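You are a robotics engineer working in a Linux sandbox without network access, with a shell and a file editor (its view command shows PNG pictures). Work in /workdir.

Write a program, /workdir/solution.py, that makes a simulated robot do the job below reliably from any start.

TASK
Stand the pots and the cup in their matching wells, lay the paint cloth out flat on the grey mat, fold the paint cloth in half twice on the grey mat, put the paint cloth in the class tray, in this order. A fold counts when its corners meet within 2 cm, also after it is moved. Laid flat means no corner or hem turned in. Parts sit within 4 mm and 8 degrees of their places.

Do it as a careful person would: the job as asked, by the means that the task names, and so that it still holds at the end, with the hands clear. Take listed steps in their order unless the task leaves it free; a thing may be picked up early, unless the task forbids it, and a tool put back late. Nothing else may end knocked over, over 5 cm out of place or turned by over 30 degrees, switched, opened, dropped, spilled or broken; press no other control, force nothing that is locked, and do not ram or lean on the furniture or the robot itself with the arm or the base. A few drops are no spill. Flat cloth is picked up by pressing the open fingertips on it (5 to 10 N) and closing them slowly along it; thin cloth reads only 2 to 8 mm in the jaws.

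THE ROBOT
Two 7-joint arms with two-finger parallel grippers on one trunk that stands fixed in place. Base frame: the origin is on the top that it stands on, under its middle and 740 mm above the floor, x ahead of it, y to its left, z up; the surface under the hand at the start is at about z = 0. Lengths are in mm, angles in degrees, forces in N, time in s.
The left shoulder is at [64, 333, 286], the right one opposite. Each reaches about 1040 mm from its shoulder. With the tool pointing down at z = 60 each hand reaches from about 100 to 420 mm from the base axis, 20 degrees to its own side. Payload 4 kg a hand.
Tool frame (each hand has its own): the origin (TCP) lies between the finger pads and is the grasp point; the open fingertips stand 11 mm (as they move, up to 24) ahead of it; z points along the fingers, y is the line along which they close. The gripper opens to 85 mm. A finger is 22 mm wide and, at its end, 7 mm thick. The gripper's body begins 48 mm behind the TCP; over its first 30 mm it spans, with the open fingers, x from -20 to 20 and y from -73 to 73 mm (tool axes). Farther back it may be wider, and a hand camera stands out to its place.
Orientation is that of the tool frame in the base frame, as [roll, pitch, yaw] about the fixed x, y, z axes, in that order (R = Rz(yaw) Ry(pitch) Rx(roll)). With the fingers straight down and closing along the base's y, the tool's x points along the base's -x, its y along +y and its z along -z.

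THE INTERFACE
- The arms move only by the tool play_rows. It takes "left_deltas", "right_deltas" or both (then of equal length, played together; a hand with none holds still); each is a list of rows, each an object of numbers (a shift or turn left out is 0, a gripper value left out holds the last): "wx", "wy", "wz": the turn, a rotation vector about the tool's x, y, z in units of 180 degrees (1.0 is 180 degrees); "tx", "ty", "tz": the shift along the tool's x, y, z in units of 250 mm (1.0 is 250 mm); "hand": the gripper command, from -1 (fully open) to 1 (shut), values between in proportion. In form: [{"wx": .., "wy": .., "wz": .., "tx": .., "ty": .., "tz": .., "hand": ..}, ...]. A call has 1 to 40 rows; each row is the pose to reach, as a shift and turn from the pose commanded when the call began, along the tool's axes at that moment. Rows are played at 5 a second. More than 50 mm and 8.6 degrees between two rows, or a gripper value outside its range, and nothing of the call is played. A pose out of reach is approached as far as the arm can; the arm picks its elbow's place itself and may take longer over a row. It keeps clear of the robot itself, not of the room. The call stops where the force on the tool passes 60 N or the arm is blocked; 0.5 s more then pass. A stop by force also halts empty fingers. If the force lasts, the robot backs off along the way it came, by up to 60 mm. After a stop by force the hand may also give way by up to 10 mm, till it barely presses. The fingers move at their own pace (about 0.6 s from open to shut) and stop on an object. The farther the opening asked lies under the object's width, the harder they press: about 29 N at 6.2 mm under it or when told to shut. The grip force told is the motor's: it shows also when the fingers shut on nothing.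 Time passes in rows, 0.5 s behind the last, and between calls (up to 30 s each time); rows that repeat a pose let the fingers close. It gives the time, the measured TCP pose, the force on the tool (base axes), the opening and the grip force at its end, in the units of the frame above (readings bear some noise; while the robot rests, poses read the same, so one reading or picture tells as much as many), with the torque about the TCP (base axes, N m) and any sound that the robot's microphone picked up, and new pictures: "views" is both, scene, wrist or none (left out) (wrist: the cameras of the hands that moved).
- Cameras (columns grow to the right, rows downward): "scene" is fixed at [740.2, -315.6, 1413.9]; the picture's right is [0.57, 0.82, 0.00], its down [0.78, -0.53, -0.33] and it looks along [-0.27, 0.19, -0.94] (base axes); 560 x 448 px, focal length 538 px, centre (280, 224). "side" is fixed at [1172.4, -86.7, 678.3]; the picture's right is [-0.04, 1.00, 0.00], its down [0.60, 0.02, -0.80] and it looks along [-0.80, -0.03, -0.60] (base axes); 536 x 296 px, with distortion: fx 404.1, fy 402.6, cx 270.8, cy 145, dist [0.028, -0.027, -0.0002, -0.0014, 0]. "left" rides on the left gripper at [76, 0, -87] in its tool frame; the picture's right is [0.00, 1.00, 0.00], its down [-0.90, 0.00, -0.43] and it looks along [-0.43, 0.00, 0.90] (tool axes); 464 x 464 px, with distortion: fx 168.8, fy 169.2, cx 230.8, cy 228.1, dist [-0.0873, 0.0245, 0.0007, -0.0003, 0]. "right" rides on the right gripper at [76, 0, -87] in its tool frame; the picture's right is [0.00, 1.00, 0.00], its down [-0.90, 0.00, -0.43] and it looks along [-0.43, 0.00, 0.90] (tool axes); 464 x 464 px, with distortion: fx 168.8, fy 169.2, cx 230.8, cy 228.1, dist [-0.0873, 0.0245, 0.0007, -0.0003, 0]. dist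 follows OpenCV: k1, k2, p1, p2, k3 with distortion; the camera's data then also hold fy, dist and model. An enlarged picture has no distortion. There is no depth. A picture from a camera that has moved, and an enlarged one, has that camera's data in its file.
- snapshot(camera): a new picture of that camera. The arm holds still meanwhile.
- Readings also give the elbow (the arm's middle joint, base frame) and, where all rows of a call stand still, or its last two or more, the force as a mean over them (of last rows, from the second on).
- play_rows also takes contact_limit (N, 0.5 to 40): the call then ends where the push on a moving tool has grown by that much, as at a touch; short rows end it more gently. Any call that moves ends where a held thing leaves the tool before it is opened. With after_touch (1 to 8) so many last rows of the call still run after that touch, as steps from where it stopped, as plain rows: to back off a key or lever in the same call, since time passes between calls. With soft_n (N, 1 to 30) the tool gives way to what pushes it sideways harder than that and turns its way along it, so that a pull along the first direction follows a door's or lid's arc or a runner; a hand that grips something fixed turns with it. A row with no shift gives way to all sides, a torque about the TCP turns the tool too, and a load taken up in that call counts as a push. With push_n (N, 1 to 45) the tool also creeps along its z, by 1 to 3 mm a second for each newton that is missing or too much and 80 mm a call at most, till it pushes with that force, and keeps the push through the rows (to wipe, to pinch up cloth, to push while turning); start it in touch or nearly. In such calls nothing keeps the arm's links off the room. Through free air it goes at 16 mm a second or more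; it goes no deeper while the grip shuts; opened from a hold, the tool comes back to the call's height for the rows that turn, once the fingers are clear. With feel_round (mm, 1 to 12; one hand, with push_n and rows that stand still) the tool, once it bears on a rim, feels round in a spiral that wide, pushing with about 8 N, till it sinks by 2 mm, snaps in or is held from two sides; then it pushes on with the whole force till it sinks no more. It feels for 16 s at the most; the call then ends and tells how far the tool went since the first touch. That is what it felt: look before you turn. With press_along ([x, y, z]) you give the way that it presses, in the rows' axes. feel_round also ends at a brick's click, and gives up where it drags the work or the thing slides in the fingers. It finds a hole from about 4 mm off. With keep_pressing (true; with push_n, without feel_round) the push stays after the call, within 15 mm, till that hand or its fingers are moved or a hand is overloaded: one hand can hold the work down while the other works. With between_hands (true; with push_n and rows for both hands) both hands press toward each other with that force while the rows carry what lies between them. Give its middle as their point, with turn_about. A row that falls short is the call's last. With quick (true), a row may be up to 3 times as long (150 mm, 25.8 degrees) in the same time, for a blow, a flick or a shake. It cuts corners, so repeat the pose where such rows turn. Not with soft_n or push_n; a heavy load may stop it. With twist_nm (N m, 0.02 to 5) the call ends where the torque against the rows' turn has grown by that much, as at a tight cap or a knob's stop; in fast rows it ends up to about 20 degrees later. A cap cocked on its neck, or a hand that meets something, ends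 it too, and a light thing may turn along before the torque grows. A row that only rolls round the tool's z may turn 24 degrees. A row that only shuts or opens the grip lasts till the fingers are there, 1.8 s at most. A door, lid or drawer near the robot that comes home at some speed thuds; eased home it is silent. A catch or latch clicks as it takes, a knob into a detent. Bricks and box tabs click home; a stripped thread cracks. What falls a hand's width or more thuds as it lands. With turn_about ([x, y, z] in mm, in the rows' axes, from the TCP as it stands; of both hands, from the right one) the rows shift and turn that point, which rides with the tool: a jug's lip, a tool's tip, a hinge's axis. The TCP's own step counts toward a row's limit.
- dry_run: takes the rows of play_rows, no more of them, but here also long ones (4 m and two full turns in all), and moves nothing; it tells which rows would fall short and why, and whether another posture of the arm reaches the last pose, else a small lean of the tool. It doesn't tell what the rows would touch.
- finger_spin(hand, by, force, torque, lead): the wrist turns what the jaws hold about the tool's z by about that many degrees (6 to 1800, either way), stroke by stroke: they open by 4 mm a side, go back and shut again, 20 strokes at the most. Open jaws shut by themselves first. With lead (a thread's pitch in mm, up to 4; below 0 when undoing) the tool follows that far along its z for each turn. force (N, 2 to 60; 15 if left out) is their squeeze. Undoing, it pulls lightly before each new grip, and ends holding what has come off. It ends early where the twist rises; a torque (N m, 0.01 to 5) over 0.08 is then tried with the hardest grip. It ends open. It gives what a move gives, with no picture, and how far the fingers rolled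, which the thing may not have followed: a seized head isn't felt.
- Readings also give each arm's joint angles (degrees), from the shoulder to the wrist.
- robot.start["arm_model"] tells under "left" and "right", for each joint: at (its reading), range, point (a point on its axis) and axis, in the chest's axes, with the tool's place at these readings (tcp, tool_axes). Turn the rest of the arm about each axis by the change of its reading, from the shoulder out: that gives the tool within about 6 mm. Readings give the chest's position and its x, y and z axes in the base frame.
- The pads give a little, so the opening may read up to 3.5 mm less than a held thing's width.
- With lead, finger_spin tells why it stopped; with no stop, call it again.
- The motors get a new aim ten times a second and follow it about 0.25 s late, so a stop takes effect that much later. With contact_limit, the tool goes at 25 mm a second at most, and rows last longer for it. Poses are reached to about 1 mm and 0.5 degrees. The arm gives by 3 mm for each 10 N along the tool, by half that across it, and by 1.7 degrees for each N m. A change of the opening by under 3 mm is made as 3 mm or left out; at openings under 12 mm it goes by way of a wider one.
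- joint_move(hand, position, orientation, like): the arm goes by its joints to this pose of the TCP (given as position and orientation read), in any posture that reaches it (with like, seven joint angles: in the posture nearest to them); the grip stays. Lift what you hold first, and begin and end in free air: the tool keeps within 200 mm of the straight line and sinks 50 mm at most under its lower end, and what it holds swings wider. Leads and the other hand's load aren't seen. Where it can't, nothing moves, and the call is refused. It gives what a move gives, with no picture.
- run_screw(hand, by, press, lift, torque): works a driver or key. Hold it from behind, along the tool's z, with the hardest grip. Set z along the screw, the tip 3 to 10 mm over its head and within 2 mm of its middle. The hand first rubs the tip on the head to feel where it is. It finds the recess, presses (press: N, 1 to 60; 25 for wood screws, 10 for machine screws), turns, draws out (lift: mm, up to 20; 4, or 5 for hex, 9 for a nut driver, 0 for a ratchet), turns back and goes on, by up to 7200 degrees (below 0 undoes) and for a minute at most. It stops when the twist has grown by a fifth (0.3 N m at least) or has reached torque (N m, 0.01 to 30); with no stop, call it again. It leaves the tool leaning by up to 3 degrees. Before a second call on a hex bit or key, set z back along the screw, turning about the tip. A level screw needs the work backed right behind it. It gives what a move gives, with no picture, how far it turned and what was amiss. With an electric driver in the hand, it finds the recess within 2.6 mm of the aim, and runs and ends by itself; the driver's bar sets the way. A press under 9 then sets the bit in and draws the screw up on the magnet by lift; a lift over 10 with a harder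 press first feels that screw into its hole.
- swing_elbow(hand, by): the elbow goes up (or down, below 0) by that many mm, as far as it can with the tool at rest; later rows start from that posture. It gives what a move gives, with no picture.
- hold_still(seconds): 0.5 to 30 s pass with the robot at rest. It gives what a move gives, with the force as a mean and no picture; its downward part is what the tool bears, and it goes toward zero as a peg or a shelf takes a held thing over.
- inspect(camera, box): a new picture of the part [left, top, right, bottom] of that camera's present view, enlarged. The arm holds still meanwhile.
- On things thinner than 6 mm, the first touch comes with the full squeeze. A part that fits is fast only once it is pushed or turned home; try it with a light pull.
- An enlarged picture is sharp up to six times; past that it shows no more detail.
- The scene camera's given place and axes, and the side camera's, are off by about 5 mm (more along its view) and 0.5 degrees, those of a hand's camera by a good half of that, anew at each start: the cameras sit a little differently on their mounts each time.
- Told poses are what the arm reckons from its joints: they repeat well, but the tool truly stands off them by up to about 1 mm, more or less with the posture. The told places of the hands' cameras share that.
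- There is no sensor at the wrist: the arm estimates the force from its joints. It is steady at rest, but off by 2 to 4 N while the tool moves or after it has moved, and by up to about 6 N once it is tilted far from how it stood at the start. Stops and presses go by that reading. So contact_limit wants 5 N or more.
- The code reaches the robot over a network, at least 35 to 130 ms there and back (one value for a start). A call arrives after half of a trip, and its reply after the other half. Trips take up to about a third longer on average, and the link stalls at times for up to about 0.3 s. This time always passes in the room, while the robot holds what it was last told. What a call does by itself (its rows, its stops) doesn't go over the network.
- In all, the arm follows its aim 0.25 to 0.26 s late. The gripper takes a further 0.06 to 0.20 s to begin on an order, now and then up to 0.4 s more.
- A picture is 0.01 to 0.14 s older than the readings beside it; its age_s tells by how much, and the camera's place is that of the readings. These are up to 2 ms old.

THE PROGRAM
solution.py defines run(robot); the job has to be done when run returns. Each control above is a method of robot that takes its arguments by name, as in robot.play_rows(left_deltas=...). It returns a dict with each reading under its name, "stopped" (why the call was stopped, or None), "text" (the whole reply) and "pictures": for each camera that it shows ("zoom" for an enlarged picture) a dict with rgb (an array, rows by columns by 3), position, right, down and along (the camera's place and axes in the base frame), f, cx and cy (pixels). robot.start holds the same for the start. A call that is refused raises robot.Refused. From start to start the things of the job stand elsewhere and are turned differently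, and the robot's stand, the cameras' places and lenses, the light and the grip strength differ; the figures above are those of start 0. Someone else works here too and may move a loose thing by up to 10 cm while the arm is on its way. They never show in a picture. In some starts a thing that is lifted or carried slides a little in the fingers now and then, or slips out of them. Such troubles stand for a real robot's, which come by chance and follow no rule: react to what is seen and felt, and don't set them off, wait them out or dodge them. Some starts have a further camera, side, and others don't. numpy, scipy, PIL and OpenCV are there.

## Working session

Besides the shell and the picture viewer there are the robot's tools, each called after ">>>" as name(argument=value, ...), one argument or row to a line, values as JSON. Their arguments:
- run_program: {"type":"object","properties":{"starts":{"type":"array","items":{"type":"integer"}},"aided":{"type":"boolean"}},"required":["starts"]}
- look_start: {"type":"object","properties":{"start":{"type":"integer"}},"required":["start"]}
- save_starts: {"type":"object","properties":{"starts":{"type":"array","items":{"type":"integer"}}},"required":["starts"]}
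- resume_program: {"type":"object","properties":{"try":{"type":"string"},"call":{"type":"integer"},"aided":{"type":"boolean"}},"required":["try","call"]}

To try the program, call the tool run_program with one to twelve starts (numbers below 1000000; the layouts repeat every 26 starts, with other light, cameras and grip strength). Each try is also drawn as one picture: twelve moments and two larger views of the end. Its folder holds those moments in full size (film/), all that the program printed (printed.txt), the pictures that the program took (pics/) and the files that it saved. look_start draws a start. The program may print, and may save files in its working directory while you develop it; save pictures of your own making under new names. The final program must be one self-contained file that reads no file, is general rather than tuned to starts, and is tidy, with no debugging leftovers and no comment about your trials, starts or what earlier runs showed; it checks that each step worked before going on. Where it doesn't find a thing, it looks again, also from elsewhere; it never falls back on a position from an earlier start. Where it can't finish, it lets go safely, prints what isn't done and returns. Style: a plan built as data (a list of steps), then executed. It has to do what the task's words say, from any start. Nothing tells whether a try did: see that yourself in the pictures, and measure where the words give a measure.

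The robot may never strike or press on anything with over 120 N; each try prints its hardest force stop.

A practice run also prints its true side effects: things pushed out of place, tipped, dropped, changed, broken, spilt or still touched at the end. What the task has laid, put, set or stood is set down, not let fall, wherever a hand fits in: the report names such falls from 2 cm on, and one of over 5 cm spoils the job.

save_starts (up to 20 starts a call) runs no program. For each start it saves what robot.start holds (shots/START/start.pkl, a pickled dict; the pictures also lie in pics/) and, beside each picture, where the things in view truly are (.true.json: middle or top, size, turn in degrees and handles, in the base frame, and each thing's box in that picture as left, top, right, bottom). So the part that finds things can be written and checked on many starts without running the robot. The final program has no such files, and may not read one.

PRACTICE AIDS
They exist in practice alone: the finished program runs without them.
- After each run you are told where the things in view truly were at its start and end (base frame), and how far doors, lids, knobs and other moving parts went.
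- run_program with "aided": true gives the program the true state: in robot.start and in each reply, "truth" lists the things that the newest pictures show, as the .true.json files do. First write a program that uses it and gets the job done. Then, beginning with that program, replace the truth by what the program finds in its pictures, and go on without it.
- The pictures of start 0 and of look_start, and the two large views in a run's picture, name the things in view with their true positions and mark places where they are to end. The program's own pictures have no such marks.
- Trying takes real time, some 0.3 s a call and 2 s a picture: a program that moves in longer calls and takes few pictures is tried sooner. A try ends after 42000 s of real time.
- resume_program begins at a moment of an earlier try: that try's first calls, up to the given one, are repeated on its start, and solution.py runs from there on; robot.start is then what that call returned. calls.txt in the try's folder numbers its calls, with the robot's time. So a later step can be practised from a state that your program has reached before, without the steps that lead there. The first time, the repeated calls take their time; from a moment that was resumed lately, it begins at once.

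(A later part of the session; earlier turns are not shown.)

```bash
cd /workdir; ls; wc -l src/*.py; cat build.sh; cat src/g_work.py
```

```text
build.sh
cd.py
cl.sh
corners.py
dev.py
ex.sh
fake.py
hg.py
l.sh
lg.py
looks.py
mont.py
mt.py
pics
pin.py
runs
sh.sh
shots
sights.py
solution.py
src
src_035
src_044
src_046
src_047
src_048
src_049
st.py
st2.py
st3.py
st4.py
start0
sum.sh
t1.py
t10.py
t11.py
t12.py
t13.py
t14.py
t15.py
t16.py
t17.py
t18.py
t19.py
t2.py
t20.py
t21.py
t22.py
t23.py
t24.py
t25.py
t26.py
t27.py
t28.py
t29.py
t3.py
t30.py
t31.py
t32.py
t33.py
t34.py
t35.py
t36.py
t37.py
t38.py
t39.py
t4.py
t40.py
t41.py
t42.py
t43.py
t44.py
t45.py
t46.py
t47.py
t48.py
t49.py
t5.py
t50.py
t51.py
t52.py
t53.py
t6.py
t7.py
t8.py
t9.py
tile.py
tray_pics.json
v
xr.sh
   273 src/a_motion.py
   121 src/b_camera.py
   255 src/c_rigid.py
   462 src/d_pots.py
    18 src/e1.py
    46 src/e10.py
   135 src/e11.py
    19 src/e12.py
    36 src/e13.py
    73 src/e14.py
    19 src/e15.py
    26 src/e16.py
    18 src/e17.py
    69 src/e18.py
    15 src/e19.py
    14 src/e2.py
    71 src/e20.py
   119 src/e20f.py
    68 src/e21.py
    12 src/e22.py
    15 src/e23.py
    16 src/e24.py
    74 src/e24f.py
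    14 src/e25.py
    72 src/e25f.py
    15 src/e3.py
     8 src/e4.py
   102 src/e5.py
    68 src/e6.py
   105 src/e7.py
    79 src/e8.py
   130 src/e9.py
   243 src/f_sight.py
   315 src/g_hands.py
   490 src/g_work.py
    58 src/h_plan.py
    61 src/x_base.py
    48 src/x_dev.py
    48 src/x_exp.py
    63 src/x_lab.py
  3893 total
#!/bin/sh
cd /workdir/src && cat a_motion.py b_camera.py c_rigid.py d_pots.py $(ls f_*.py g_*.py 2>/dev/null) x_dev.py $([ $1 = h_plan ] || echo x_exp.py) $1.py > ../solution.py && cd .. && python3 -c "import solution"


HEM_INSET, RIDGE_INSET, TIP_INSET = 15.0, 44.0, 48.0
OVERHANG, MAT_MARGIN = 10.0, 28.0
OUTWARD = {"left": np.array([0.0, 1.0]), "right": np.array([0.0, -1.0])}
AHEAD = np.array([1.0, 0.0])
KITE_HANG, WIDEST_SPAN = 425.0, 440.0
ONE_LAYER = 3.4
SCOOP = 28.0
MEETING = 19.5
PATIENCE = 2400.0

Span = collections.namedtuple("Span", "bias length limit")
SPANS = {"long": Span(0.0, LONG - 2 * HEM_INSET, LONG - 5), "short": Span(90.0, SHORT - 2 * HEM_INSET, SHORT - 5),
         "diagonal": Span(10.0, 360.0, WIDEST_SPAN)}
Fold = collections.namedtuple("Fold", "width length doubled insets reach slack")
FIRST_FOLD = Fold(SHORT, LONG, False, (14.0, 14.0), 510.0, (18.0, 11.0))
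SECOND_FOLD = Fold(LONG, SHORT / 2, True, (15.0, 20.0), 640.0, (MEETING, MEETING))


def corner_pinch(corner, span=SPANS["long"]):
    """A pinch at a corner that makes a pleat along one of its hems and keeps off its very tip."""
    if not corner.side:
        return Pinch(corner.place(TIP_INSET, 0), corner.course)
    if span.bias < 45:
        return Pinch(corner.place(HEM_INSET, RIDGE_INSET), corner.course + 90)
    return Pinch(corner.place(RIDGE_INSET, HEM_INSET), corner.course)


def trailing(points, course, length=130.0):
    """The points, each with the turn that cloth of this course makes as it is trailed through them."""
    path, turn = [(points[0], 0.0)], 0.0
    for start, end in zip(points, points[1:]):
        askew = math.radians(wrap(heading(end - start) - course - turn))
        turn += math.degrees(askew - 2 * math.atan(math.tan(askew / 2) * math.exp(-norm((end - start)[:2]) / length)))
        path.append((end, turn))
    return path


class ClothWork:
    """Lays the cloth flat, folds it twice and puts it in the tray.

    The table's far edge serves as a smoother: a corner that hangs over it and is drawn back can't turn in."""

    def __init__(self, rig, pots):
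        self.rig, self.pots, self.hands = rig, pots, ClothHands(rig)
        self.mat = None
        self.place = None
        self.laid = None
        self.depth = SHORT
        self.swept = AHEAD
        self.missed = []
        self.grips = {}
        self.repairs = 0
        self.stacked = False
        self.hangs_short = False
        self.sighted = None
        self.quad = None

    def note_tray(self):
        self.hands.tray, self.hands.posts = self.pots.tray, np.vstack([ROBOT_POSTS, self.pots.posts(None)[2:]])

    def find_mat(self):
        self.place = self.pots.cloth[:, :2].mean(axis=0)
        self.note_tray()
        rough = find_mat(self.rig.view("scene"))
        centre = rough.centre if rough else np.array([400.0, 100.0])
        for hand, shift in (("right", (140, -40)), ("right", (200, -150)), ("left", (140, 40))):
            self.hands.hover(hand, centre + shift, 400)
            self.mat = find_mat(self.rig.view(hand))
            log("MAT", self.mat)  #D
            if self.mat and self.mat.edge:
                return
        raise Trouble("the grey mat and the table's edge weren't found")

    def lane(self, leeway):
        """The y at which both hands work best, at most this far from the mat's middle."""
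        return float(np.clip(0, self.mat.centre[1] - leeway, self.mat.centre[1] + leeway))

    @property
    def middle(self):
        return self.lane(45)

    def on_mat(self, quad):
        return bool((np.abs(quad - self.mat.centre) < MAT_SIZE / 2).all())

    def on_table(self, xy):
        """Whether both fingers of a pinch at this place find the table under them."""
        return xy[0] < self.mat.edge - 35 and xy[1] > self.pots.tray.centre[1] - 90

    def sight(self, hand, place, radius, height=1.0):
        sight = ClothSight(self.hands.look(hand, place, radius), place, radius + 40, height, self.pots.tray.holds(place))
        report(self, sight, hand)  #D
        return sight

    def find_cloth(self, radius=290.0, height=1.0):
        """A sight of the whole cloth: where it was left, or else anywhere on the table."""
        for place in np.array([self.place, self.mat.centre, (280, -330), (480, -330), (300, 330), (230, 0)], float):
            sight = self.sight("right" if place[1] < 300 else "left", place, radius, height)
            if sight.centre is not None and (sight.cut_off or norm(sight.centre - place) > 0.4 * radius):
                sight = self.sight("right" if sight.centre[1] < 300 else "left", sight.centre, radius, height)
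            if sight.centre is not None:
                self.place = sight.centre
                return sight
        raise Trouble("the cloth wasn't found")

    def doubt(self, corner):
        """What speaks against pinching at a corner."""
        return 200 * (1 - corner.sure) + 70 * sum(norm(corner.xy - xy) < 30 for xy in self.missed[1:])

    def take(self, plan, corners):
        """Pinches as planned and notes how each corner sits in its hand, and how good a hold that is."""
        for hand, corner in corners.items():
            self.grips[hand] = corner._replace(course=corner.course - plan.poses[hand].yaw)
            self.missed.append(corner.xy)
        self.hands.pinch(plan)
        self.missed, self.laid = [], None
        for hand in self.hands.held:
            flaw = 0.3 * (self.rig.gap(hand) > ONE_LAYER) if hand in corners else 0.15
            self.grips[hand] = self.grips[hand]._replace(score=self.grips[hand].score - flaw)

    def in_hand(self, hand):
        """The corner that a hand holds, as it is turned now."""
        grip = self.grips[hand]
        return grip._replace(xy=self.hands.tip(hand)[:2], course=grip.course + self.rig.pose(hand).yaw)

    @property
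    def keeper(self):
        """The hand with the better hold."""
        return max(self.hands.held, key=lambda hand: self.grips[hand].score)

    def trail_moves(self, hand, corner, pinches, start, cost=0.0):
        """Moves that let the cloth hang by one corner beyond the table's edge and trail it onto the mat.

        Cloth that hangs short is trailed low, so that its far end comes to lie well away from the hand."""
        side = OUTWARD[hand][1]
        length, low = (310, 35) if self.hangs_short else (375, 150)
        lane = self.middle + 50 if hand == "right" else max(-50, self.mat.centre[1] - 170)
        twists = (0,) if pinches else (0, 50, -50, 100, -100, 160, -160)
        for veer, pull, lap, twist in itertools.product((20, 10, 0), (0, 110, 220, 330), (-360, 0, 360), twists):
            way = along(180 - side * veer)
            brink = np.array([self.mat.edge + 80, lane])
            end = brink + way * (length + (brink[0] - self.mat.far + 10) / -way[0])
            turn = wrap(heading(-way) - corner.side * 30 - corner.course) + lap + twist
            middle = np.array([self.mat.centre[0], brink[1]])
            high = KITE_HANG + 65
            trail = [at(middle, high), at(brink, high), at(brink, low), at((brink + end) / 2, low), at(end, low)]
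            over = start[:2] + pull * unit(middle - start[:2])
            path = [(at(start, start[2] + 40), 0), (at(start[:2] + (over - start[:2]) / 3, max(start[2] + 40, 220)), 0),
                    (at(over, high), turn / 3)] + [(point, turn) for point in trail]
            if abs(turn) < 270:
                effort = 0.4 * (20 - veer) + 0.03 * pull + 0.08 * abs(turn) + 0.5 * abs(twist)
                yield Move(cost + effort, pinches, {hand: path}, (corner, way))

    def trail(self, plan):
        self.hands.carry(plan, 0, 1, speed=100)
        self.hands.carry(plan, 1, 5, rest=2)
        self.hands.carry(plan, 5, speed=160)
        (hand,) = plan.ways
        self.place = self.hands.tip(hand)[:2] - (190 if self.hangs_short else 240) * plan.move.note[1]
        self.laid = "trailed"

    def take_corner(self, sight):
        """Trails the cloth by an open corner, or else by what sticks out most, so that a far corner comes to lie open.

        A stack would stay folded if it were held by its corners: it is taken lightly by the middle of its top layer."""
        corners, moves, self.hangs_short = sight.corners[:3] + sight.tips()[:5], [], self.stacked
        if self.stacked:
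            corners = [Corner(sight.middle - TIP_INSET * along(course), course, 0, 0.0, 1.0) for course in range(0, 360, 45)]
        for corner, span, hand in itertools.product(corners, ("long", "short"), HANDS):
            pinch = corner_pinch(corner, SPANS[span])._replace(force=5.0 if self.stacked else 8.0)
            if (corner.side or span == "long") and self.on_table(pinch.xy):
                cost = self.doubt(corner) + 40 * (span == "short")
                moves += self.trail_moves(hand, corner, {hand: pinch}, at(pinch.xy, 0), cost)
        self.stacked = False
        plan = self.hands.plan(moves)
        self.take(plan, {hand: plan.move.note[0] for hand in plan.poses})
        self.stacked = self.rig.gap(self.keeper) > 2 * ONE_LAYER
        self.trail(plan)

    def trail_again(self):
        """Lets the cloth hang from the better hold alone and trails it onto the mat."""
        keeper = self.keeper
        if other(keeper) in self.hands.held:
            self.hands.release([other(keeper)])
        self.hands.go(self.hands.approach({}))
        self.trail(self.hands.plan(self.trail_moves(keeper, self.in_hand(keeper), {}, self.hands.tip(keeper))))

    def drape(self, span, end, low=12.0, way=AHEAD):
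        """Each hand's points that sweep cloth, held taut over this span, that way over the mat as far as x = end."""
        hang = 345.0 if span < 300 else 226.0 if span < 390 else 200.0
        sweep = [(1.25 * hang + 60, hang + 22), (1.05 * hang, hang - 3), (0.7 * hang, 0.88 * hang),
                 (0.35 * hang, 0.62 * hang), (0.13 * hang, 0.3 * hang), (0, low)]
        line = [(np.clip(end - back * way[0], 260, self.mat.edge + 20), self.middle, z) for back, z in sweep]
        return {hand: [point + at(OUTWARD[hand] * span / 2, 0) for point in line] for hand in HANDS}

    def spread_moves(self, corners, kind, cost):
        """Moves that pinch these corners and hold the cloth up between both hands.

        One hand rises first, so that no part of the cloth stays lying across the line between them."""
        span = SPANS[kind]
        pinches = {hand: corner_pinch(corner, span) for hand, corner in corners.items()}
        if not all(self.on_table(pinch.xy) for pinch in pinches.values()):
            return
        grips = {hand: corners.get(hand) or self.in_hand(hand) for hand in HANDS}
        starts = {hand: at(pinches[hand].xy, 0) if hand in pinches else self.hands.tip(hand) for hand in HANDS}
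        near = min(norm(starts["left"] - starts["right"]) - 10, span.length - 25)
        drape = self.drape(span.length, self.mat.edge + OVERHANG)
        first = max(HANDS, key=lambda hand: grips[hand].score - (hand in pinches))
        twists = [(0,) if hand in pinches and grips[hand].side else (0, 35, -35, 70, -70) for hand in HANDS]
        for laps, twist in itertools.product(itertools.product((0, -360, 360), repeat=2), itertools.product(*twists)):
            turns = {hand: wrap(heading(-OUTWARD[hand]) - grips[hand].side * span.bias - grips[hand].course) + lap + by
                     for hand, lap, by in zip(HANDS, laps, twist)}
            if max(map(abs, turns.values())) < 200:
                paths = {}
                for hand, start in starts.items():
                    high = at((400, self.middle) + OUTWARD[hand] * near / 2, 400 if span.bias > 45 else 340)
                    steep = at((400, self.middle) + OUTWARD[hand] * 70, KITE_HANG - 0.75 * near * (hand != first))
                    lifted = at(start, max(start[2], 35))
                    paths[hand] = [(lifted, 0), ((lifted + steep) / 2, turns[hand] / 3), (steep, 2 * turns[hand] / 3)]
                    paths[hand] += [(point, turns[hand]) for point in [high] + drape[hand]]
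                effort = 0.2 * sum(map(abs, turns.values())) + 1.5 * sum(map(abs, twist))
                yield Move(cost + effort, pinches, paths, (corners, kind))

    def spread(self, moves):
        """Holds the cloth taut between both hands and lays it down; the hand with the better hold keeps it.

        A hem is laid over the table's edge. Anything else would slide off there: it hangs doubled and is swept
        onto the mat in the direction that brings the half with the kept corner's long hem to lie on top."""
        plan = self.hands.plan(moves)
        corners, kind = plan.move.note
        self.take(plan, corners)
        self.hands.carry(plan, 0, 1, speed=100)
        self.hands.carry(plan, 1, 4, speed=170, rest=1)
        self.stacked = self.hangs_short = False
        span = self.hands.stretch(SPANS[kind].limit) - 8
        log("SPAN", kind, round(span + 8), {h: round(self.grips[h].score, 2) for h in HANDS}); peek(self, "hang")  #D
        keeper, hem = self.keeper, kind != "diagonal" and span > SPANS[kind].length - 30
        if not hem and span < 300:
            return self.trail_again()
        self.swept = AHEAD if hem or self.grips[keeper].side * OUTWARD[keeper][1] >= 0 else -AHEAD
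        end = self.mat.edge + OVERHANG if hem else self.mat.far - 180 + 75 * self.swept[0]
        ways = follow({hand: self.rig.pose(hand) for hand in HANDS},
                      {hand: [(point, 0) for point in points]
                       for hand, points in self.drape(span, end, 12 if hem else 35, self.swept).items()})
        if not ways:
            raise NoWay("the hands found no way to lay the cloth down")
        self.hands.go({hand: way[:1] for hand, way in ways.items()}, speed=140, rest=2)
        self.hands.go({hand: way[1:] for hand, way in ways.items()}, speed=130)
        peek(self, "edge")  #D
        self.depth = LONG if span < 300 else SHORT
        self.place = (end, self.middle) - (self.depth / 2 - 25) * self.swept
        self.hands.release([other(keeper)], self.swept, OPEN_WIDE)
        self.laid = "over the edge" if hem else "on the mat"

    def take_hem(self, sight):
        """Spreads the cloth by a hem that lies open from end to end; tells whether there was one.

        A corner that is turned in is taken along to the table's edge, with either face down in turn."""
        moves = []
        for first, second, length in sight.hems():
            for left, right in ((first, second), (second, first)):
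                flips = wrap(heading(sight.centre - left.xy) - heading(right.xy - left.xy)) > 0
                cost = 200 * (2 - left.score - right.score) + 20 * (length == SHORT) + 10 * flips
                if sight.share < 0.85 and length == LONG:
                    cost += 150 + min(left.xy[0], right.xy[0]) - sight.places()[:, 0].min()
                if sight.frame:
                    cost += 300 * (min(left.tip, right.tip) > 0.85) + 150 * (flips != self.repairs % 2)
                kind = "long" if length == LONG else "short"
                moves += self.spread_moves({"left": left, "right": right}, kind, cost)
        self.repairs += bool(sight.frame)
        try:
            self.spread(moves)
        except NoWay:
            if self.hands.held:
                raise
            return False
        return True

    def take_next(self):
        """While one hand keeps its hold, the other takes the far corner of a trail, or of doubled cloth the other end
        of the long hem, or else what sticks out most. If another hem lies open, both hands are freed for it."""
        keeper, trailed = self.keeper, self.laid == "trailed"
        hand, held = other(keeper), self.hands.tip(keeper)[:2]
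        sight = self.sight(hand, self.place, 190 if trailed else 250)
        if self.laid == "over the edge" and sight.share > 0.6:
            return self.draw_back(sight)
        ends = [corner for corner in sight.corners if corner.side == -self.grips[keeper].side
                and 300 < norm(held - corner.xy) < LONG + 15 and abs(wrap(heading(held - corner.xy) - corner.course)) < 22]
        if self.laid == "on the mat":
            if ends and sight.share < 0.78:
                return self.spread([move for end in ends for move in self.spread_moves({hand: end}, "long", self.doubt(end))])
            if sight.share > 0.78 or any(sight.hems()):
                return self.hands.release([keeper], self.swept, OPEN_WIDE)
        corners = [corner for corner in sight.corners + sight.tips()
                   if corner.xy[0] < self.mat.edge - 12 and norm(corner_pinch(corner).xy - held) > 150]
        self.hangs_short = trailed and not corners
        merits = [4 * norm(held - corner.xy) if trailed else -1.5 * corner.xy @ self.swept for corner in corners]
        moves = []
        for corner, merit in zip(corners, merits):
            cost = self.doubt(corner) + max(max(merits) - merit - 100 * trailed, 0)
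            moves += self.spread_moves({hand: corner}, "diagonal", cost)
        return self.spread(moves)

    def draw_back(self, sight):
        """Pins the cloth's near side, lets its held side hang over the table's edge, and draws it onto the mat."""
        keeper, places, ways = self.keeper, sight.places(28), {}
        near = self.mat.far - MAT_MARGIN - self.depth
        for hand in (other(keeper), keeper):
            pin = places[np.argmax(places @ (0.6 * OUTWARD[hand] - AHEAD))] + (6, 0) - 14 * OUTWARD[hand]
            if hand == keeper:
                self.hands.release([keeper], AHEAD, OPEN_WIDE)
            ways[hand] = self.hands.pin(hand, pin, min(near + 34 - pin[0], -90) * AHEAD)
        peek(self, "over")  #D
        self.hands.go(ways, speed=70, rest=1, pressing=True)
        self.hands.unpin()
        self.place = np.array([near + self.depth / 2, sight.centre[1]])

    def free_idle_hands(self):
        """Lifts the hands that hold nothing off the table."""
        self.hands.held = {hand for hand in self.hands.held if self.rig.gap(hand) > 0.35}
        self.hands.pinning.clear()
        low = [hand for hand in HANDS if hand not in self.hands.held and self.hands.tip(hand)[2] < 60]
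        if low:
            self.hands.release(low)

    def let_go(self):
        """Sets down on the mat whatever the hands still hold."""
        self.free_idle_hands()
        tips = {hand: self.hands.tip(hand) for hand in self.hands.held}
        if tips:
            aside = self.hands.approach({})
            if aside:
                self.rig.move(aside)
            middle = np.mean(list(tips.values()), axis=0)
            self.place = np.array([self.mat.centre[0] + 20, self.middle])
            high = KITE_HANG if len(tips) == 1 else 260
            stages = [at(middle, max(middle[2], high)), at(self.place + (90, 0), high), at(self.place - (110, 0), 15)]
            ways = follow({hand: self.rig.pose(hand) for hand in tips},
                          {hand: [(stage + at(tip - middle, 0), 0) for stage in stages] for hand, tip in tips.items()})
            self.rig.move(ways or {hand: self.rig.pose(hand).but(z=60) for hand in tips}, speed=150)
            self.hands.release(list(tips))

    def withdraw(self):
        """Lets go of the cloth and takes both hands out of the way."""
        self.let_go()
        aside = self.hands.approach({})
        if aside:
            self.rig.move(aside)

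    def is_flat(self):
        self.sighted = self.find_cloth()
        self.quad = np.array([corner.xy for corner in self.sighted.frame])
        return self.sighted.lies_flat() and self.on_mat(self.quad)

    def lay_flat(self):
        """Works the cloth from hold to hold till it is seen to lie flat on the mat."""
        mishaps = 0
        for _ in range(100):
            if self.rig.now["t"] > PATIENCE:
                break
            try:
                if not self.hands.held:
                    if self.is_flat():
                        log("FLAT", self.rig.now["t"], self.rig.open)  #D
                        return
                    if self.stacked or not self.take_hem(self.sighted):
                        self.take_corner(self.sighted)
                    mishaps = 0
                elif self.laid:
                    self.take_next()
                    mishaps = 0
                else:
                    self.trail_again()
            except Mishap as mishap:
                log("MISHAP", mishap)  #D
                self.free_idle_hands()
                mishaps += 1
                if mishaps > 1 or isinstance(mishap, NoWay):
                    self.laid = None
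                if mishaps > 2 or self.stacked:
                    self.let_go()
                    mishaps = 0
        raise Trouble("the cloth wouldn't lie flat")

    def fold(self, fold):
        """Pinches the middle of the cloth's first and third side, lifts it so that it hangs doubled beyond the
        table's edge, and draws it onto the mat."""
        self.stacked = True
        ends = (self.quad[[0, 2]] + self.quad[[1, 3]]) / 2
        across = heading(self.quad[1] + self.quad[2] - self.quad[0] - self.quad[3])
        line = unit(ends[1] - ends[0])
        pinches = [Pinch(ends[0] + fold.insets[0] * line, across), Pinch(ends[1] - fold.insets[1] * line, across)]
        if fold.doubled: log("HEM", ends.round(1).tolist(), "true", self.rig.C.round(1).tolist())  #D
        back = -40 * line * fold.doubled
        middle, hang = ends.mean(axis=0) + back, (fold.width - PINCH_GAP) / 2 + 3
        brink, ridge = self.mat.edge + 40, min(self.mat.far - MAT_MARGIN, fold.reach) - hang
        lane = self.lane(120 if fold.doubled else 45)
        points = [np.array([x, lane, z]) for x, z in ((middle[0], hang + 35), (brink, hang + 35), (brink, 35),
                                                      (ridge + 45, 28), (ridge, 18))]
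        moves = []
        for order in (HANDS, HANDS[::-1]):
            turn = wrap(heading(OUTWARD[order[1]]) - heading(line))
            paths = {}
            for hand, pinch in zip(order, pinches):
                offset = pinch.xy + back - middle
                turned = [at(norm(offset) * along(heading(offset) + share * turn), 0) for share in (0.25, 0.5, 0.75, 1)]
                paths[hand] = [(at(middle + offset, z), 0) for z in (30 + 20 * fold.doubled, hang + 35)]
                paths[hand] += [(at(middle, hang + 35) + by, turn * (k + 1) / 4) for k, by in enumerate(turned[:3])]
                paths[hand] += [(point + turned[3], turn) for point in points]
            if abs(turn) < 120 and (turn > 0 or not fold.doubled):
                moves.append(Move(0.2 * abs(turn), dict(zip(order, pinches)), paths))
        plan = self.hands.plan(moves)
        if fold.doubled:
            self.hands.pinch_doubled(plan, next(iter(plan.poses)), back)
        else:
            self.hands.pinch(plan)
        self.hands.carry(plan, 0, 1, speed=80)
        peek(self, "foldlift", at(ends[1] + back, 35), 70)  #D
        self.hands.carry(plan, 1, 7, speed=130, rest=1)
        peek(self, "foldhang", at((brink, lane), hang / 2 + 35), 0.3 * LONG + 0.2 * fold.length)  #D
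        self.hands.carry(plan, 7, speed=100)
        self.place = np.array([ridge + hang - fold.width / 4, lane])
        peek(self, "foldlaid", at(self.place, 10), 0.3 * LONG + 0.2 * fold.length)  #D
        self.hands.release(HANDS, -AHEAD, OPEN_AND_SMOOTH)

    def shows_fold(self, fold, height, inward=AHEAD):
        """Looks at the folded cloth and notes its outline, beginning with the crease, from which the cloth runs inward.
        Tells whether it is the half of what was folded, with the layers' corners meeting."""
        sight = self.find_cloth(math.hypot(fold.length, fold.width / 2) / 2 + 50, height)
        self.quad = min((np.roll(sight.outline(), k, axis=0) for k in range(4)), key=lambda quad: (quad[:2] @ inward).sum())
        excess = sides_of(self.quad) - [fold.length, fold.width / 2] * 2
        filled = sight.share * LONG * SHORT / cv2.contourArea(self.quad.astype(np.float32))
        log("FOLDED excess", excess.round(1), round(sight.share, 3), round(filled, 3), "TRUE", mismatch(self.rig))  #D
        if (excess > fold.slack * 2).any() or excess.min() < -12 or abs(filled - 1) > 0.05:
            return False
        if fold.doubled: log("EST", round(sight.mismatch(self.quad), 1), getattr(sight, "parts", None))  #D
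        return not fold.doubled or sight.mismatch(self.quad) < MEETING

    def fold_once(self):
        self.quad = np.roll(self.quad, 1, axis=0)
        self.fold(FIRST_FOLD)

    def is_folded_once(self):
        return self.shows_fold(FIRST_FOLD, 2) and self.on_mat(self.quad)

    def fold_twice(self):
        self.fold(SECOND_FOLD)

    def is_folded_twice(self):
        return self.shows_fold(SECOND_FOLD, 4) and self.on_mat(self.quad)

    def put_in_tray(self):
        """Takes the middle of the last crease and trails the cloth over the tray's wall into the tray.

        The other hand pins the open corners meanwhile, or the grip would draw the top layer out of place."""
        self.pots.check_tray()
        self.note_tray()
        tray, crease = self.pots.tray, self.quad[:2].mean(axis=0)
        inward = unit(self.quad.mean(axis=0) - crease)
        start, (u, _) = crease + SCOOP * inward, Tray.BAY
        end = SCOOP - norm(self.quad.mean(axis=0) - crease)

        def path(swerve):
            points = [at(start - 8 * inward, 25), at(start + (swerve - 25, -50), 42), at(start + (swerve - 15, -115), 55)]
            points += [at(tray.place((u, v)), z) for v, z in ((160, 75), (90, 75), (0, 45), (end + 25, 30), (end, 24))]
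            return [(at(start + inward, 25), 0.0)] + trailing(points, heading(-inward))

        paths = [path(swerve) for swerve in range(-40, 81, 10)]
        pinch = Pinch(crease + (SCOOP + 4 - PINCH_GAP / 2) * inward, heading(inward), 6.0)
        plan = self.hands.plan([Move(10 * abs(wrap(heading(-inward) + path[-1][1] + 90 - tray.yaw)),
                                     {"right": pinch}, {"right": path}) for path in paths])
        log("TRAYPATH", [(p.round().tolist(), round(t)) for p, t in plan.move.paths["right"]][1:])  #D
        corner = self.quad[3] + 30 * (unit(self.quad[2] - self.quad[3]) - inward)
        self.hands.pin("left", corner, layers=4, lean=22 * OUTWARD["left"])
        self.hands.scoop(plan, inward)
        peek(self, "scooped", at(start, 10), 90)  #D
        self.hands.carry(plan, 0, 1, speed=80)
        peek(self, "traylift", at(start, 10), 90)  #D
        self.hands.unpin()
        self.hands.carry(plan, 1, 4, speed=90)
        peek(self, "trayturn", at(start + (30, -50), 20), 130)  #D
        self.hands.carry(plan, 4, speed=90)
        peek(self, "trayin", at(tray.place((u, 0)), 20), 130)  #D
        self.hands.release(["right"], along(tray.yaw - 90), OPEN_OVER_WALL)
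        self.place = tray.place(Tray.BAY)

    def is_in_tray(self):
        tray = self.pots.tray
        return self.shows_fold(SECOND_FOLD, Tray.FLOOR + 4, tray.axes[1]) and tray.holds(self.quad, 10)
```

```bash
cd /workdir; cat src/g_hands.py
```

```text
TIP = tip_ahead(0)
PINCH_GAP = 50.0
LAYER = 1.2
HOVER = 6.0
OPEN = ((0, 0, 20), (0, 1, 45), (0, 2, 45), (8, 8, 45), (14, 25, 45), (14, 60, 45))
OPEN_WIDE = ((0, 0, 20), (0, 1, 60), (0, 2, 60), (8, 8, 60), (14, 25, 60), (14, 60, 60))
OPEN_AND_SMOOTH = ((0, 0, 20), (0, 0, 40), (12, -3, 40), (26, -3, 40), (34, 4, 40), (36, 25, 40), (36, 60, 40))
OPEN_OVER_WALL = ((4, 0, 18), (12, 0, 30), (22, 1, 30), (30, 8, 30), (32, 50, 30))
Pinch = collections.namedtuple("Pinch", "xy across force", defaults=(8.0,))
Move = collections.namedtuple("Move", "cost pinches paths note", defaults=(None,))
Plan = collections.namedtuple("Plan", "cost poses ways move")


def tip_pose(point, yaw, lean):
    pose = Pose((0, 0, 0), yaw, lean)
    return pose.but(p=point - TIP * pose.axes[:, 2])


def tip_of(pose):
    return pose.p + TIP * pose.axes[:, 2]


def pressed(pose, gap, depth):
    """The pose with the fingertips, at this opening, that much lower than the shut ones were."""
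    return pose.shifted((TIP - tip_ahead(gap)) * pose.axes[:, 2] - depth * UP)


def easy(hand, pose):
    """Whether the arm reaches the pose with room to move on in any direction."""
    joints, spare = posture(hand, pose)
    return spare > 9 and joints[3] > 34


def eased(hand, point, yaw, apart=(0.0, 0.0)):
    """The pose with the fingertips at a point that leans as little as the arm's joints allow, or None.

    An upright upper arm lets the elbow wander, so that is worth some more lean."""
    outward, found = unit(point[:2] - SHOULDER[hand][:2]), None
    for lean in sorted(range(-72, 49, 6), key=abs):
        pose = tip_pose(point, yaw, apart + lean * outward)
        if found and abs(lean) > norm(found.lean - apart) + 20:
            break
        if easy(hand, pose):
            if posture(hand, pose)[0][1] > 5:
                return pose
            found = found or pose
    return found


def raised(hand, pose, height=110.0):
    """The pose with the fingertips lifted to at least this height."""
    tip = tip_of(pose)
    return pose if tip[2] > height else eased(hand, at(tip, height), pose.yaw, pose.lean) or pose.but(z=height + TIP)


def leans_apart(points):
    """How each of two hands that work close together leans away from the other."""
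    if len(points) < 2:
        return {hand: np.zeros(2) for hand in points}
    between = (points["left"][:2] - points["right"][:2])
    lean = unit(between) * np.clip((230 - norm(between)) / 6, 0, 20)
    return {"left": lean, "right": -lean}


def follow(starts, paths):
    """Each hand's poses along its path of (fingertip point, turn since the start), or None."""
    ways = {hand: [] for hand in paths}
    for stage in zip(*paths.values()):
        aparts = leans_apart({hand: point for hand, (point, _) in zip(paths, stage)})
        for hand, (point, turn) in zip(paths, stage):
            ways[hand].append(eased(hand, point, starts[hand].yaw + turn, aparts[hand]))
            if ways[hand][-1] is None:
                return None
    return ways


def camera_over(hand, place, height, aside=(0.0, 0.0)):
    """Poses in which the hand's camera looks down on a place, from that far to the side of it."""
    outward = unit(place - SHOULDER[hand][:2])
    slant = unit(aside) * math.degrees(math.atan2(norm(aside), height))
    options = []
    for lean, turn, beyond in itertools.product(range(-40, 31, 10), (180, 130, 230, 90, 270), range(-210, 141, 70)):
        pose = Pose((0, 0, 0), heading(outward) + turn, slant + lean * outward)
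        pose = pose.but(p=at(place + aside + beyond * outward, height) - pose.axes @ CAMERA_ON_TOOL)
        if easy(hand, pose):
            upright = max(10 - posture(hand, pose)[0][1], 0)
            options.append((3 * abs(lean) + 0.2 * abs(turn - 180) + abs(beyond) + 20 * upright, pose))
    return [pose for _, pose in sorted(options, key=lambda option: option[0])]


class ClothHands:
    """Pinches cloth with one hand or both, carries it and lets it go."""

    def __init__(self, rig):
        self.rig = rig
        self.held = set()
        self.pinning = set()
        self.posts = ROBOT_POSTS
        self.tray = None

    def tip(self, hand):
        return tip_of(self.rig.pose(hand))

    def approach(self, goals):
        """Ways through the air to these poses; a hand that is neither sent nor busy goes out of the way."""
        ways = {}
        for hand in set(HANDS) - self.held - self.pinning:
            here, goal = self.rig.pose(hand), goals.get(hand, PARK[hand])
            if hand in goals or norm(here.p - goal.p) > 30:
                lifted = raised(hand, here)
                ways[hand] = [lifted] + swing(hand, lifted, raised(hand, goal)) + [goal]
        count = max(map(len, ways.values()), default=0)
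        return {hand: way[:-1] + way[-1:] * (count + 1 - len(way)) for hand, way in ways.items()}

    def go(self, ways, **options):
        """Moves along the ways; a stop, or cloth that has left the fingers, is a mishap."""
        stopped = ways and self.rig.move(ways, **options)
        lost = {hand for hand in self.held if self.rig.gap(hand) < 0.35}
        self.held -= lost
        if lost or stopped:
            raise Mishap(f"the cloth left the {lost.pop()} hand" if lost else stopped)

    def hover(self, hand, place, height):
        """Brings the hand's camera over a place, clear of the other hand."""
        self.reset_elbows()
        keeper, aside = self.rig.pose(other(hand)), np.zeros(2)
        if other(hand) in self.held:
            aside = unit(place - keeper.p[:2]) * max(230 - norm(place - keeper.p[:2]), 0)
        for pose in camera_over(hand, place, height, aside):
            if other(hand) not in self.held or room_between(pose, keeper) > 50:
                return self.go(self.approach({hand: pose}), gap=FULL_GAP, rest=1, views="wrist")
        raise NoWay("no hand can look at the cloth")

    def look(self, hand, place, radius):
        self.hover(hand, place, 60 + 1.55 * radius)
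        view = self.rig.zoom(hand, place, radius)
        self.reset_elbows()
        return view

    def reset_elbows(self, limit=50):
        """A free arm whose elbow has wandered far to the side goes out of the way and takes it up again."""
        for hand in set(HANDS) - self.held:
            if abs(self.rig.now[hand + "_joint angles"][2]) > limit:
                self.go(self.approach({hand: PARK[hand]}))
                self.rig.reset_elbow(hand, PARK[hand], limit)

    def pinch_pose(self, hand, pinch, yaw, apart):
        """The pose in which both fingertips bear alike, or None."""
        least, ground = apart @ along(yaw), Tray.FLOOR * self.tray.holds(pinch.xy)
        for tilt in sorted(range(-48, 49, 6), key=lambda tilt: abs(tilt - least)):
            point = at(pinch.xy, ground + 11 * abs(math.sin(math.radians(tilt))))
            pose = wound(hand, tip_pose(point, yaw, tilt * along(yaw)))
            if easy(hand, pose) and clearance(pose, PINCH_GAP, self.posts) > 8:
                return pose
        return None

    def plan(self, moves):
        """The easiest of these moves that the robot can play, if need be with its elbows set right."""
        moves = sorted(moves, key=lambda move: move.cost)
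        plan = self.easiest(moves, 0)
        if moves and not plan:
            self.reset_elbows(12)
            plan = self.easiest(moves, 150)
        if not plan:
            raise NoWay("the hands found no way to take the cloth")
        return plan

    def easiest(self, moves, leeway):
        plans = []
        for move in moves:
            if len(plans) >= 6 and move.cost > sorted(plan.cost for plan in plans)[2] + leeway:
                break
            places = {hand: move.pinches[hand].xy if hand in move.pinches else self.tip(hand) for hand in move.paths}
            for sides in itertools.product((-90, 90), repeat=len(move.pinches)):
                poses = {hand: self.pinch_pose(hand, pinch, pinch.across + side, leans_apart(places)[hand])
                         for (hand, pinch), side in zip(move.pinches.items(), sides)}
                starts = {hand: poses.get(hand, self.rig.pose(hand)) for hand in move.paths}
                ways = None if None in poses.values() else follow(starts, move.paths)
                if ways:
                    strain = self.strain({hand: [starts[hand]] + ways[hand] for hand in ways})
                    plans.append(Plan(move.cost + strain, poses, ways, move))
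        failed = collections.Counter()
        for plan in sorted(plans, key=lambda plan: plan.cost):
            start = tuple((hand, *pose.p.round(), round(pose.yaw)) for hand, pose in plan.poses.items())
            if plan.cost < 1000 and failed[start] < (3 if start else 12) and failed.total() < 12:
                log("  plan", len(plans), round(plan.cost), round(plan.move.cost), plan.move.note, {h: (round(p.yaw), p.lean.round().tolist()) for h, p in plan.poses.items()})  #D
                if self.playable(plan):
                    return plan
                failed[start] += 1
        return None

    def playable(self, plan):
        before = self.approach({hand: pose.shifted(45 * UP) for hand, pose in plan.poses.items()})
        counts = [max(map(len, part.values()), default=0) for part in (before, plan.ways)]
        whole = {}
        for hand in {*before, *plan.ways}:
            way = before.get(hand, [self.rig.pose(hand)] * counts[0]) or [self.rig.pose(hand)]
            way = way + [plan.poses.get(hand, way[-1])]
            whole[hand] = way + plan.ways.get(hand, way[-1:] * counts[1])
        count = min(map(len, whole.values()))
        return self.rig.reachable({hand: way[-count:] for hand, way in whole.items()})

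    def strain(self, ways):
        """What speaks against these ways: leans, far turns of the wrists, and hands or arms in each other's way."""
        cost = 0.0
        for hand, way in ways.items():
            cost += norm(way[0].lean) + np.mean([norm(pose.lean) for pose in way]) + norm(way[-1].lean)
            cost += 0.05 * abs(way[0].yaw - self.rig.pose(hand).yaw)
            cost += 0.3 * max(max(-pose.p[1] * np.sign(SHOULDER[hand][1]) + 0.3 * pose.p[2] for pose in way) - 300, 0)
            cost += 0.3 * max(max(abs(pose.yaw - azimuth(hand, pose) - 180) for pose in way) - 120, 0)
        if len(ways) == 2:
            pairs = list(zip(ways["left"], ways["right"]))
            cost += 0.5 * max(max(right.p[1] - left.p[1] + 40 for left, right in pairs), 0)
            room = min(room_between(*pair) for pair in pairs)
            cost += max(50 - room, 0) + 1000 * (room < 8)
        return cost

    def press(self, tracks):
        """Plays rows of (pose, gap) that keep the fingertips on the table."""
        stopped = self.rig.play(tracks, pressing=True)
        if stopped:
            raise Mishap(stopped)

    def touch_down(self, plan, hovering=None):
        """Sets the open fingertips on the cloth, and eases off where it lies thick.
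        Returns how deep each hand must go to press with its pinch's force."""
        self.go(self.approach({hand: pose.shifted(45 * UP) for hand, pose in plan.poses.items()}), gap=PINCH_GAP)
        depths = {hand: -HOVER if hand == hovering else 2 for hand in plan.poses}
        for descent in [(-25, -12, -6, -2, 1, 2, 2, 2)] + [(2, 2)] * 4:
            self.press({hand: [(pressed(pose, PINCH_GAP, min(depth, depths[hand])), PINCH_GAP) for depth in descent]
                        for hand, pose in plan.poses.items()})
            lacks = {hand: pinch.force - self.rig.now[hand + "_ft_force"][2] for hand, pinch in plan.move.pinches.items()}
            if min(lacks.values()) > -5:
                break
            depths = {hand: depth + 0.3 * min(lacks[hand], 0) for hand, depth in depths.items()}
        return {hand: depth + np.clip(0.6 * lacks[hand], -1, 8) for hand, depth in depths.items()}

    def close(self, poses, depths, toward=np.zeros(2)):
        """Closes the fingers slowly, with their tips kept at these depths. The one on the side "toward" stands still."""
        gaps = (PINCH_GAP, PINCH_GAP, *np.linspace(PINCH_GAP, 13, 7)[1:], 0)
        self.held |= set(poses)
        self.press({hand: [(pressed(pose, gap, depths[hand]).shifted(at(toward * (PINCH_GAP - max(gap, 8)) / 2, 0)), gap)
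                           for gap in gaps] for hand, pose in poses.items()})
        log("PINCH", {h: (self.rig.gap(h), round(self.rig.now[h + "_ft_force"][2]), round(depths[h], 1)) for h in poses})  #D
        self.go({})

    def pinch(self, plan):
        """Presses the open fingertips on the cloth and closes them along it."""
        self.close(plan.poses, self.touch_down(plan))

    def pinch_doubled(self, plan, at_crease, back):
        """Pinches doubled cloth at its crease and at its open side.

        There a pinch may leave the lower layer behind. So the crease is pinched first and drawn back, which raises
        both layers between the other hand's fingers."""
        at_hem = other(at_crease)
        crease, hem = plan.poses[at_crease], plan.poses[at_hem]
        self.close({at_crease: crease}, self.touch_down(plan, at_hem))
        shares = (0, 0.25, 0.5, 0.75, 1, 1)
        self.press({at_crease: [(crease.shifted(at(share * back, 20 * min(0.5 + 2 * share, 1))), None) for share in shares],
                    at_hem: [(pressed(hem, PINCH_GAP, -HOVER).shifted(at(share * back, 0)), PINCH_GAP) for share in shares]})
        peek(self, "tent", at(tip_of(hem)[:2] + back, 12), 45)  #D
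        self.close({at_hem: hem.shifted(at(back, 0))}, {at_hem: -HOVER - 2})
        peek(self, "shut", at(tip_of(hem)[:2] + back, 12), 45)  #D

    def scoop(self, plan, inward):
        """Takes all layers of a stack at its crease: one finger holds it down, the other scrapes in under it."""
        poses = {hand: tip_pose(tip_of(pose) + 4.5 * UP, pose.yaw, pose.lean - 6 * inward) for hand, pose in plan.poses.items()}
        self.close(poses, self.touch_down(plan._replace(poses=poses)), inward)

    def carry(self, plan, first, last=None, **options):
        self.go({hand: way[first:last] for hand, way in plan.ways.items()}, **options)

    def stretch(self, limit):
        """Moves the hands apart till the cloth between them is taut; returns their distance."""
        between = self.tip("left") - self.tip("right")
        step = unit(between) * max(limit - norm(between), 2) / 2
        self.rig.move({hand: self.rig.pose(hand).shifted(sign * step) for hand, sign in zip(HANDS, (1, -1))},
                      speed=25, contact_limit=6)
        self.go({})
        return norm(self.tip("left") - self.tip("right"))

    def release(self, hands, forward=(0.0, 0.0), steps=OPEN):
        """Opens the fingers and tips what they held over to the front, by steps of (forward, up, gap)."""
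        self.held -= set(hands)
        self.rig.play({hand: [(self.rig.pose(hand).shifted(at(np.multiply(forward, away), up)), gap)
                              for away, up, gap in steps] for hand in hands})

    def pin(self, hand, place, shift=np.zeros(2), layers=1, lean=np.zeros(2)):
        """Presses the shut fingertips on the cloth; returns the way along which they can draw it by this shift."""
        for turn in (0, 40, -40, 90, -90):
            yaw = wound(hand, Pose(at(place, TIP), self.rig.pose(hand).yaw + turn)).yaw
            way = [eased(hand, at(place + share * shift, layers * LAYER - 3), yaw, lean) for share in (0, 0.5, 1)]
            if None not in way:
                way = [pose.shifted(np.abs(pose.axes[2, :2]) @ (11, 7) * UP) for pose in way]
                self.go(self.approach({hand: way[0].shifted(12 * UP)}), gap=0)
                self.go({hand: way[0]}, speed=25, pressing=True)
                self.pinning.add(hand)
                return way[1:]
        raise NoWay("the hands found no way to pin the cloth")

    def unpin(self):
        """Lifts the fingertips that pin the cloth."""
        ways = {hand: [self.rig.origin(hand).shifted(up * UP) for up in (10, 50)] for hand in self.pinning}
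        self.pinning.clear()
        self.go(ways)


def room_between(left, right):
    """The least room between the two hands."""
    balls = hand_balls(50)
    centres = [pose.p + balls[:, :3] @ pose.axes.T for pose in (left, right)]
    return float((np.linalg.norm(centres[0][:, None] - centres[1], axis=2) - balls[:, 3:] - balls[:, 3]).min())
```

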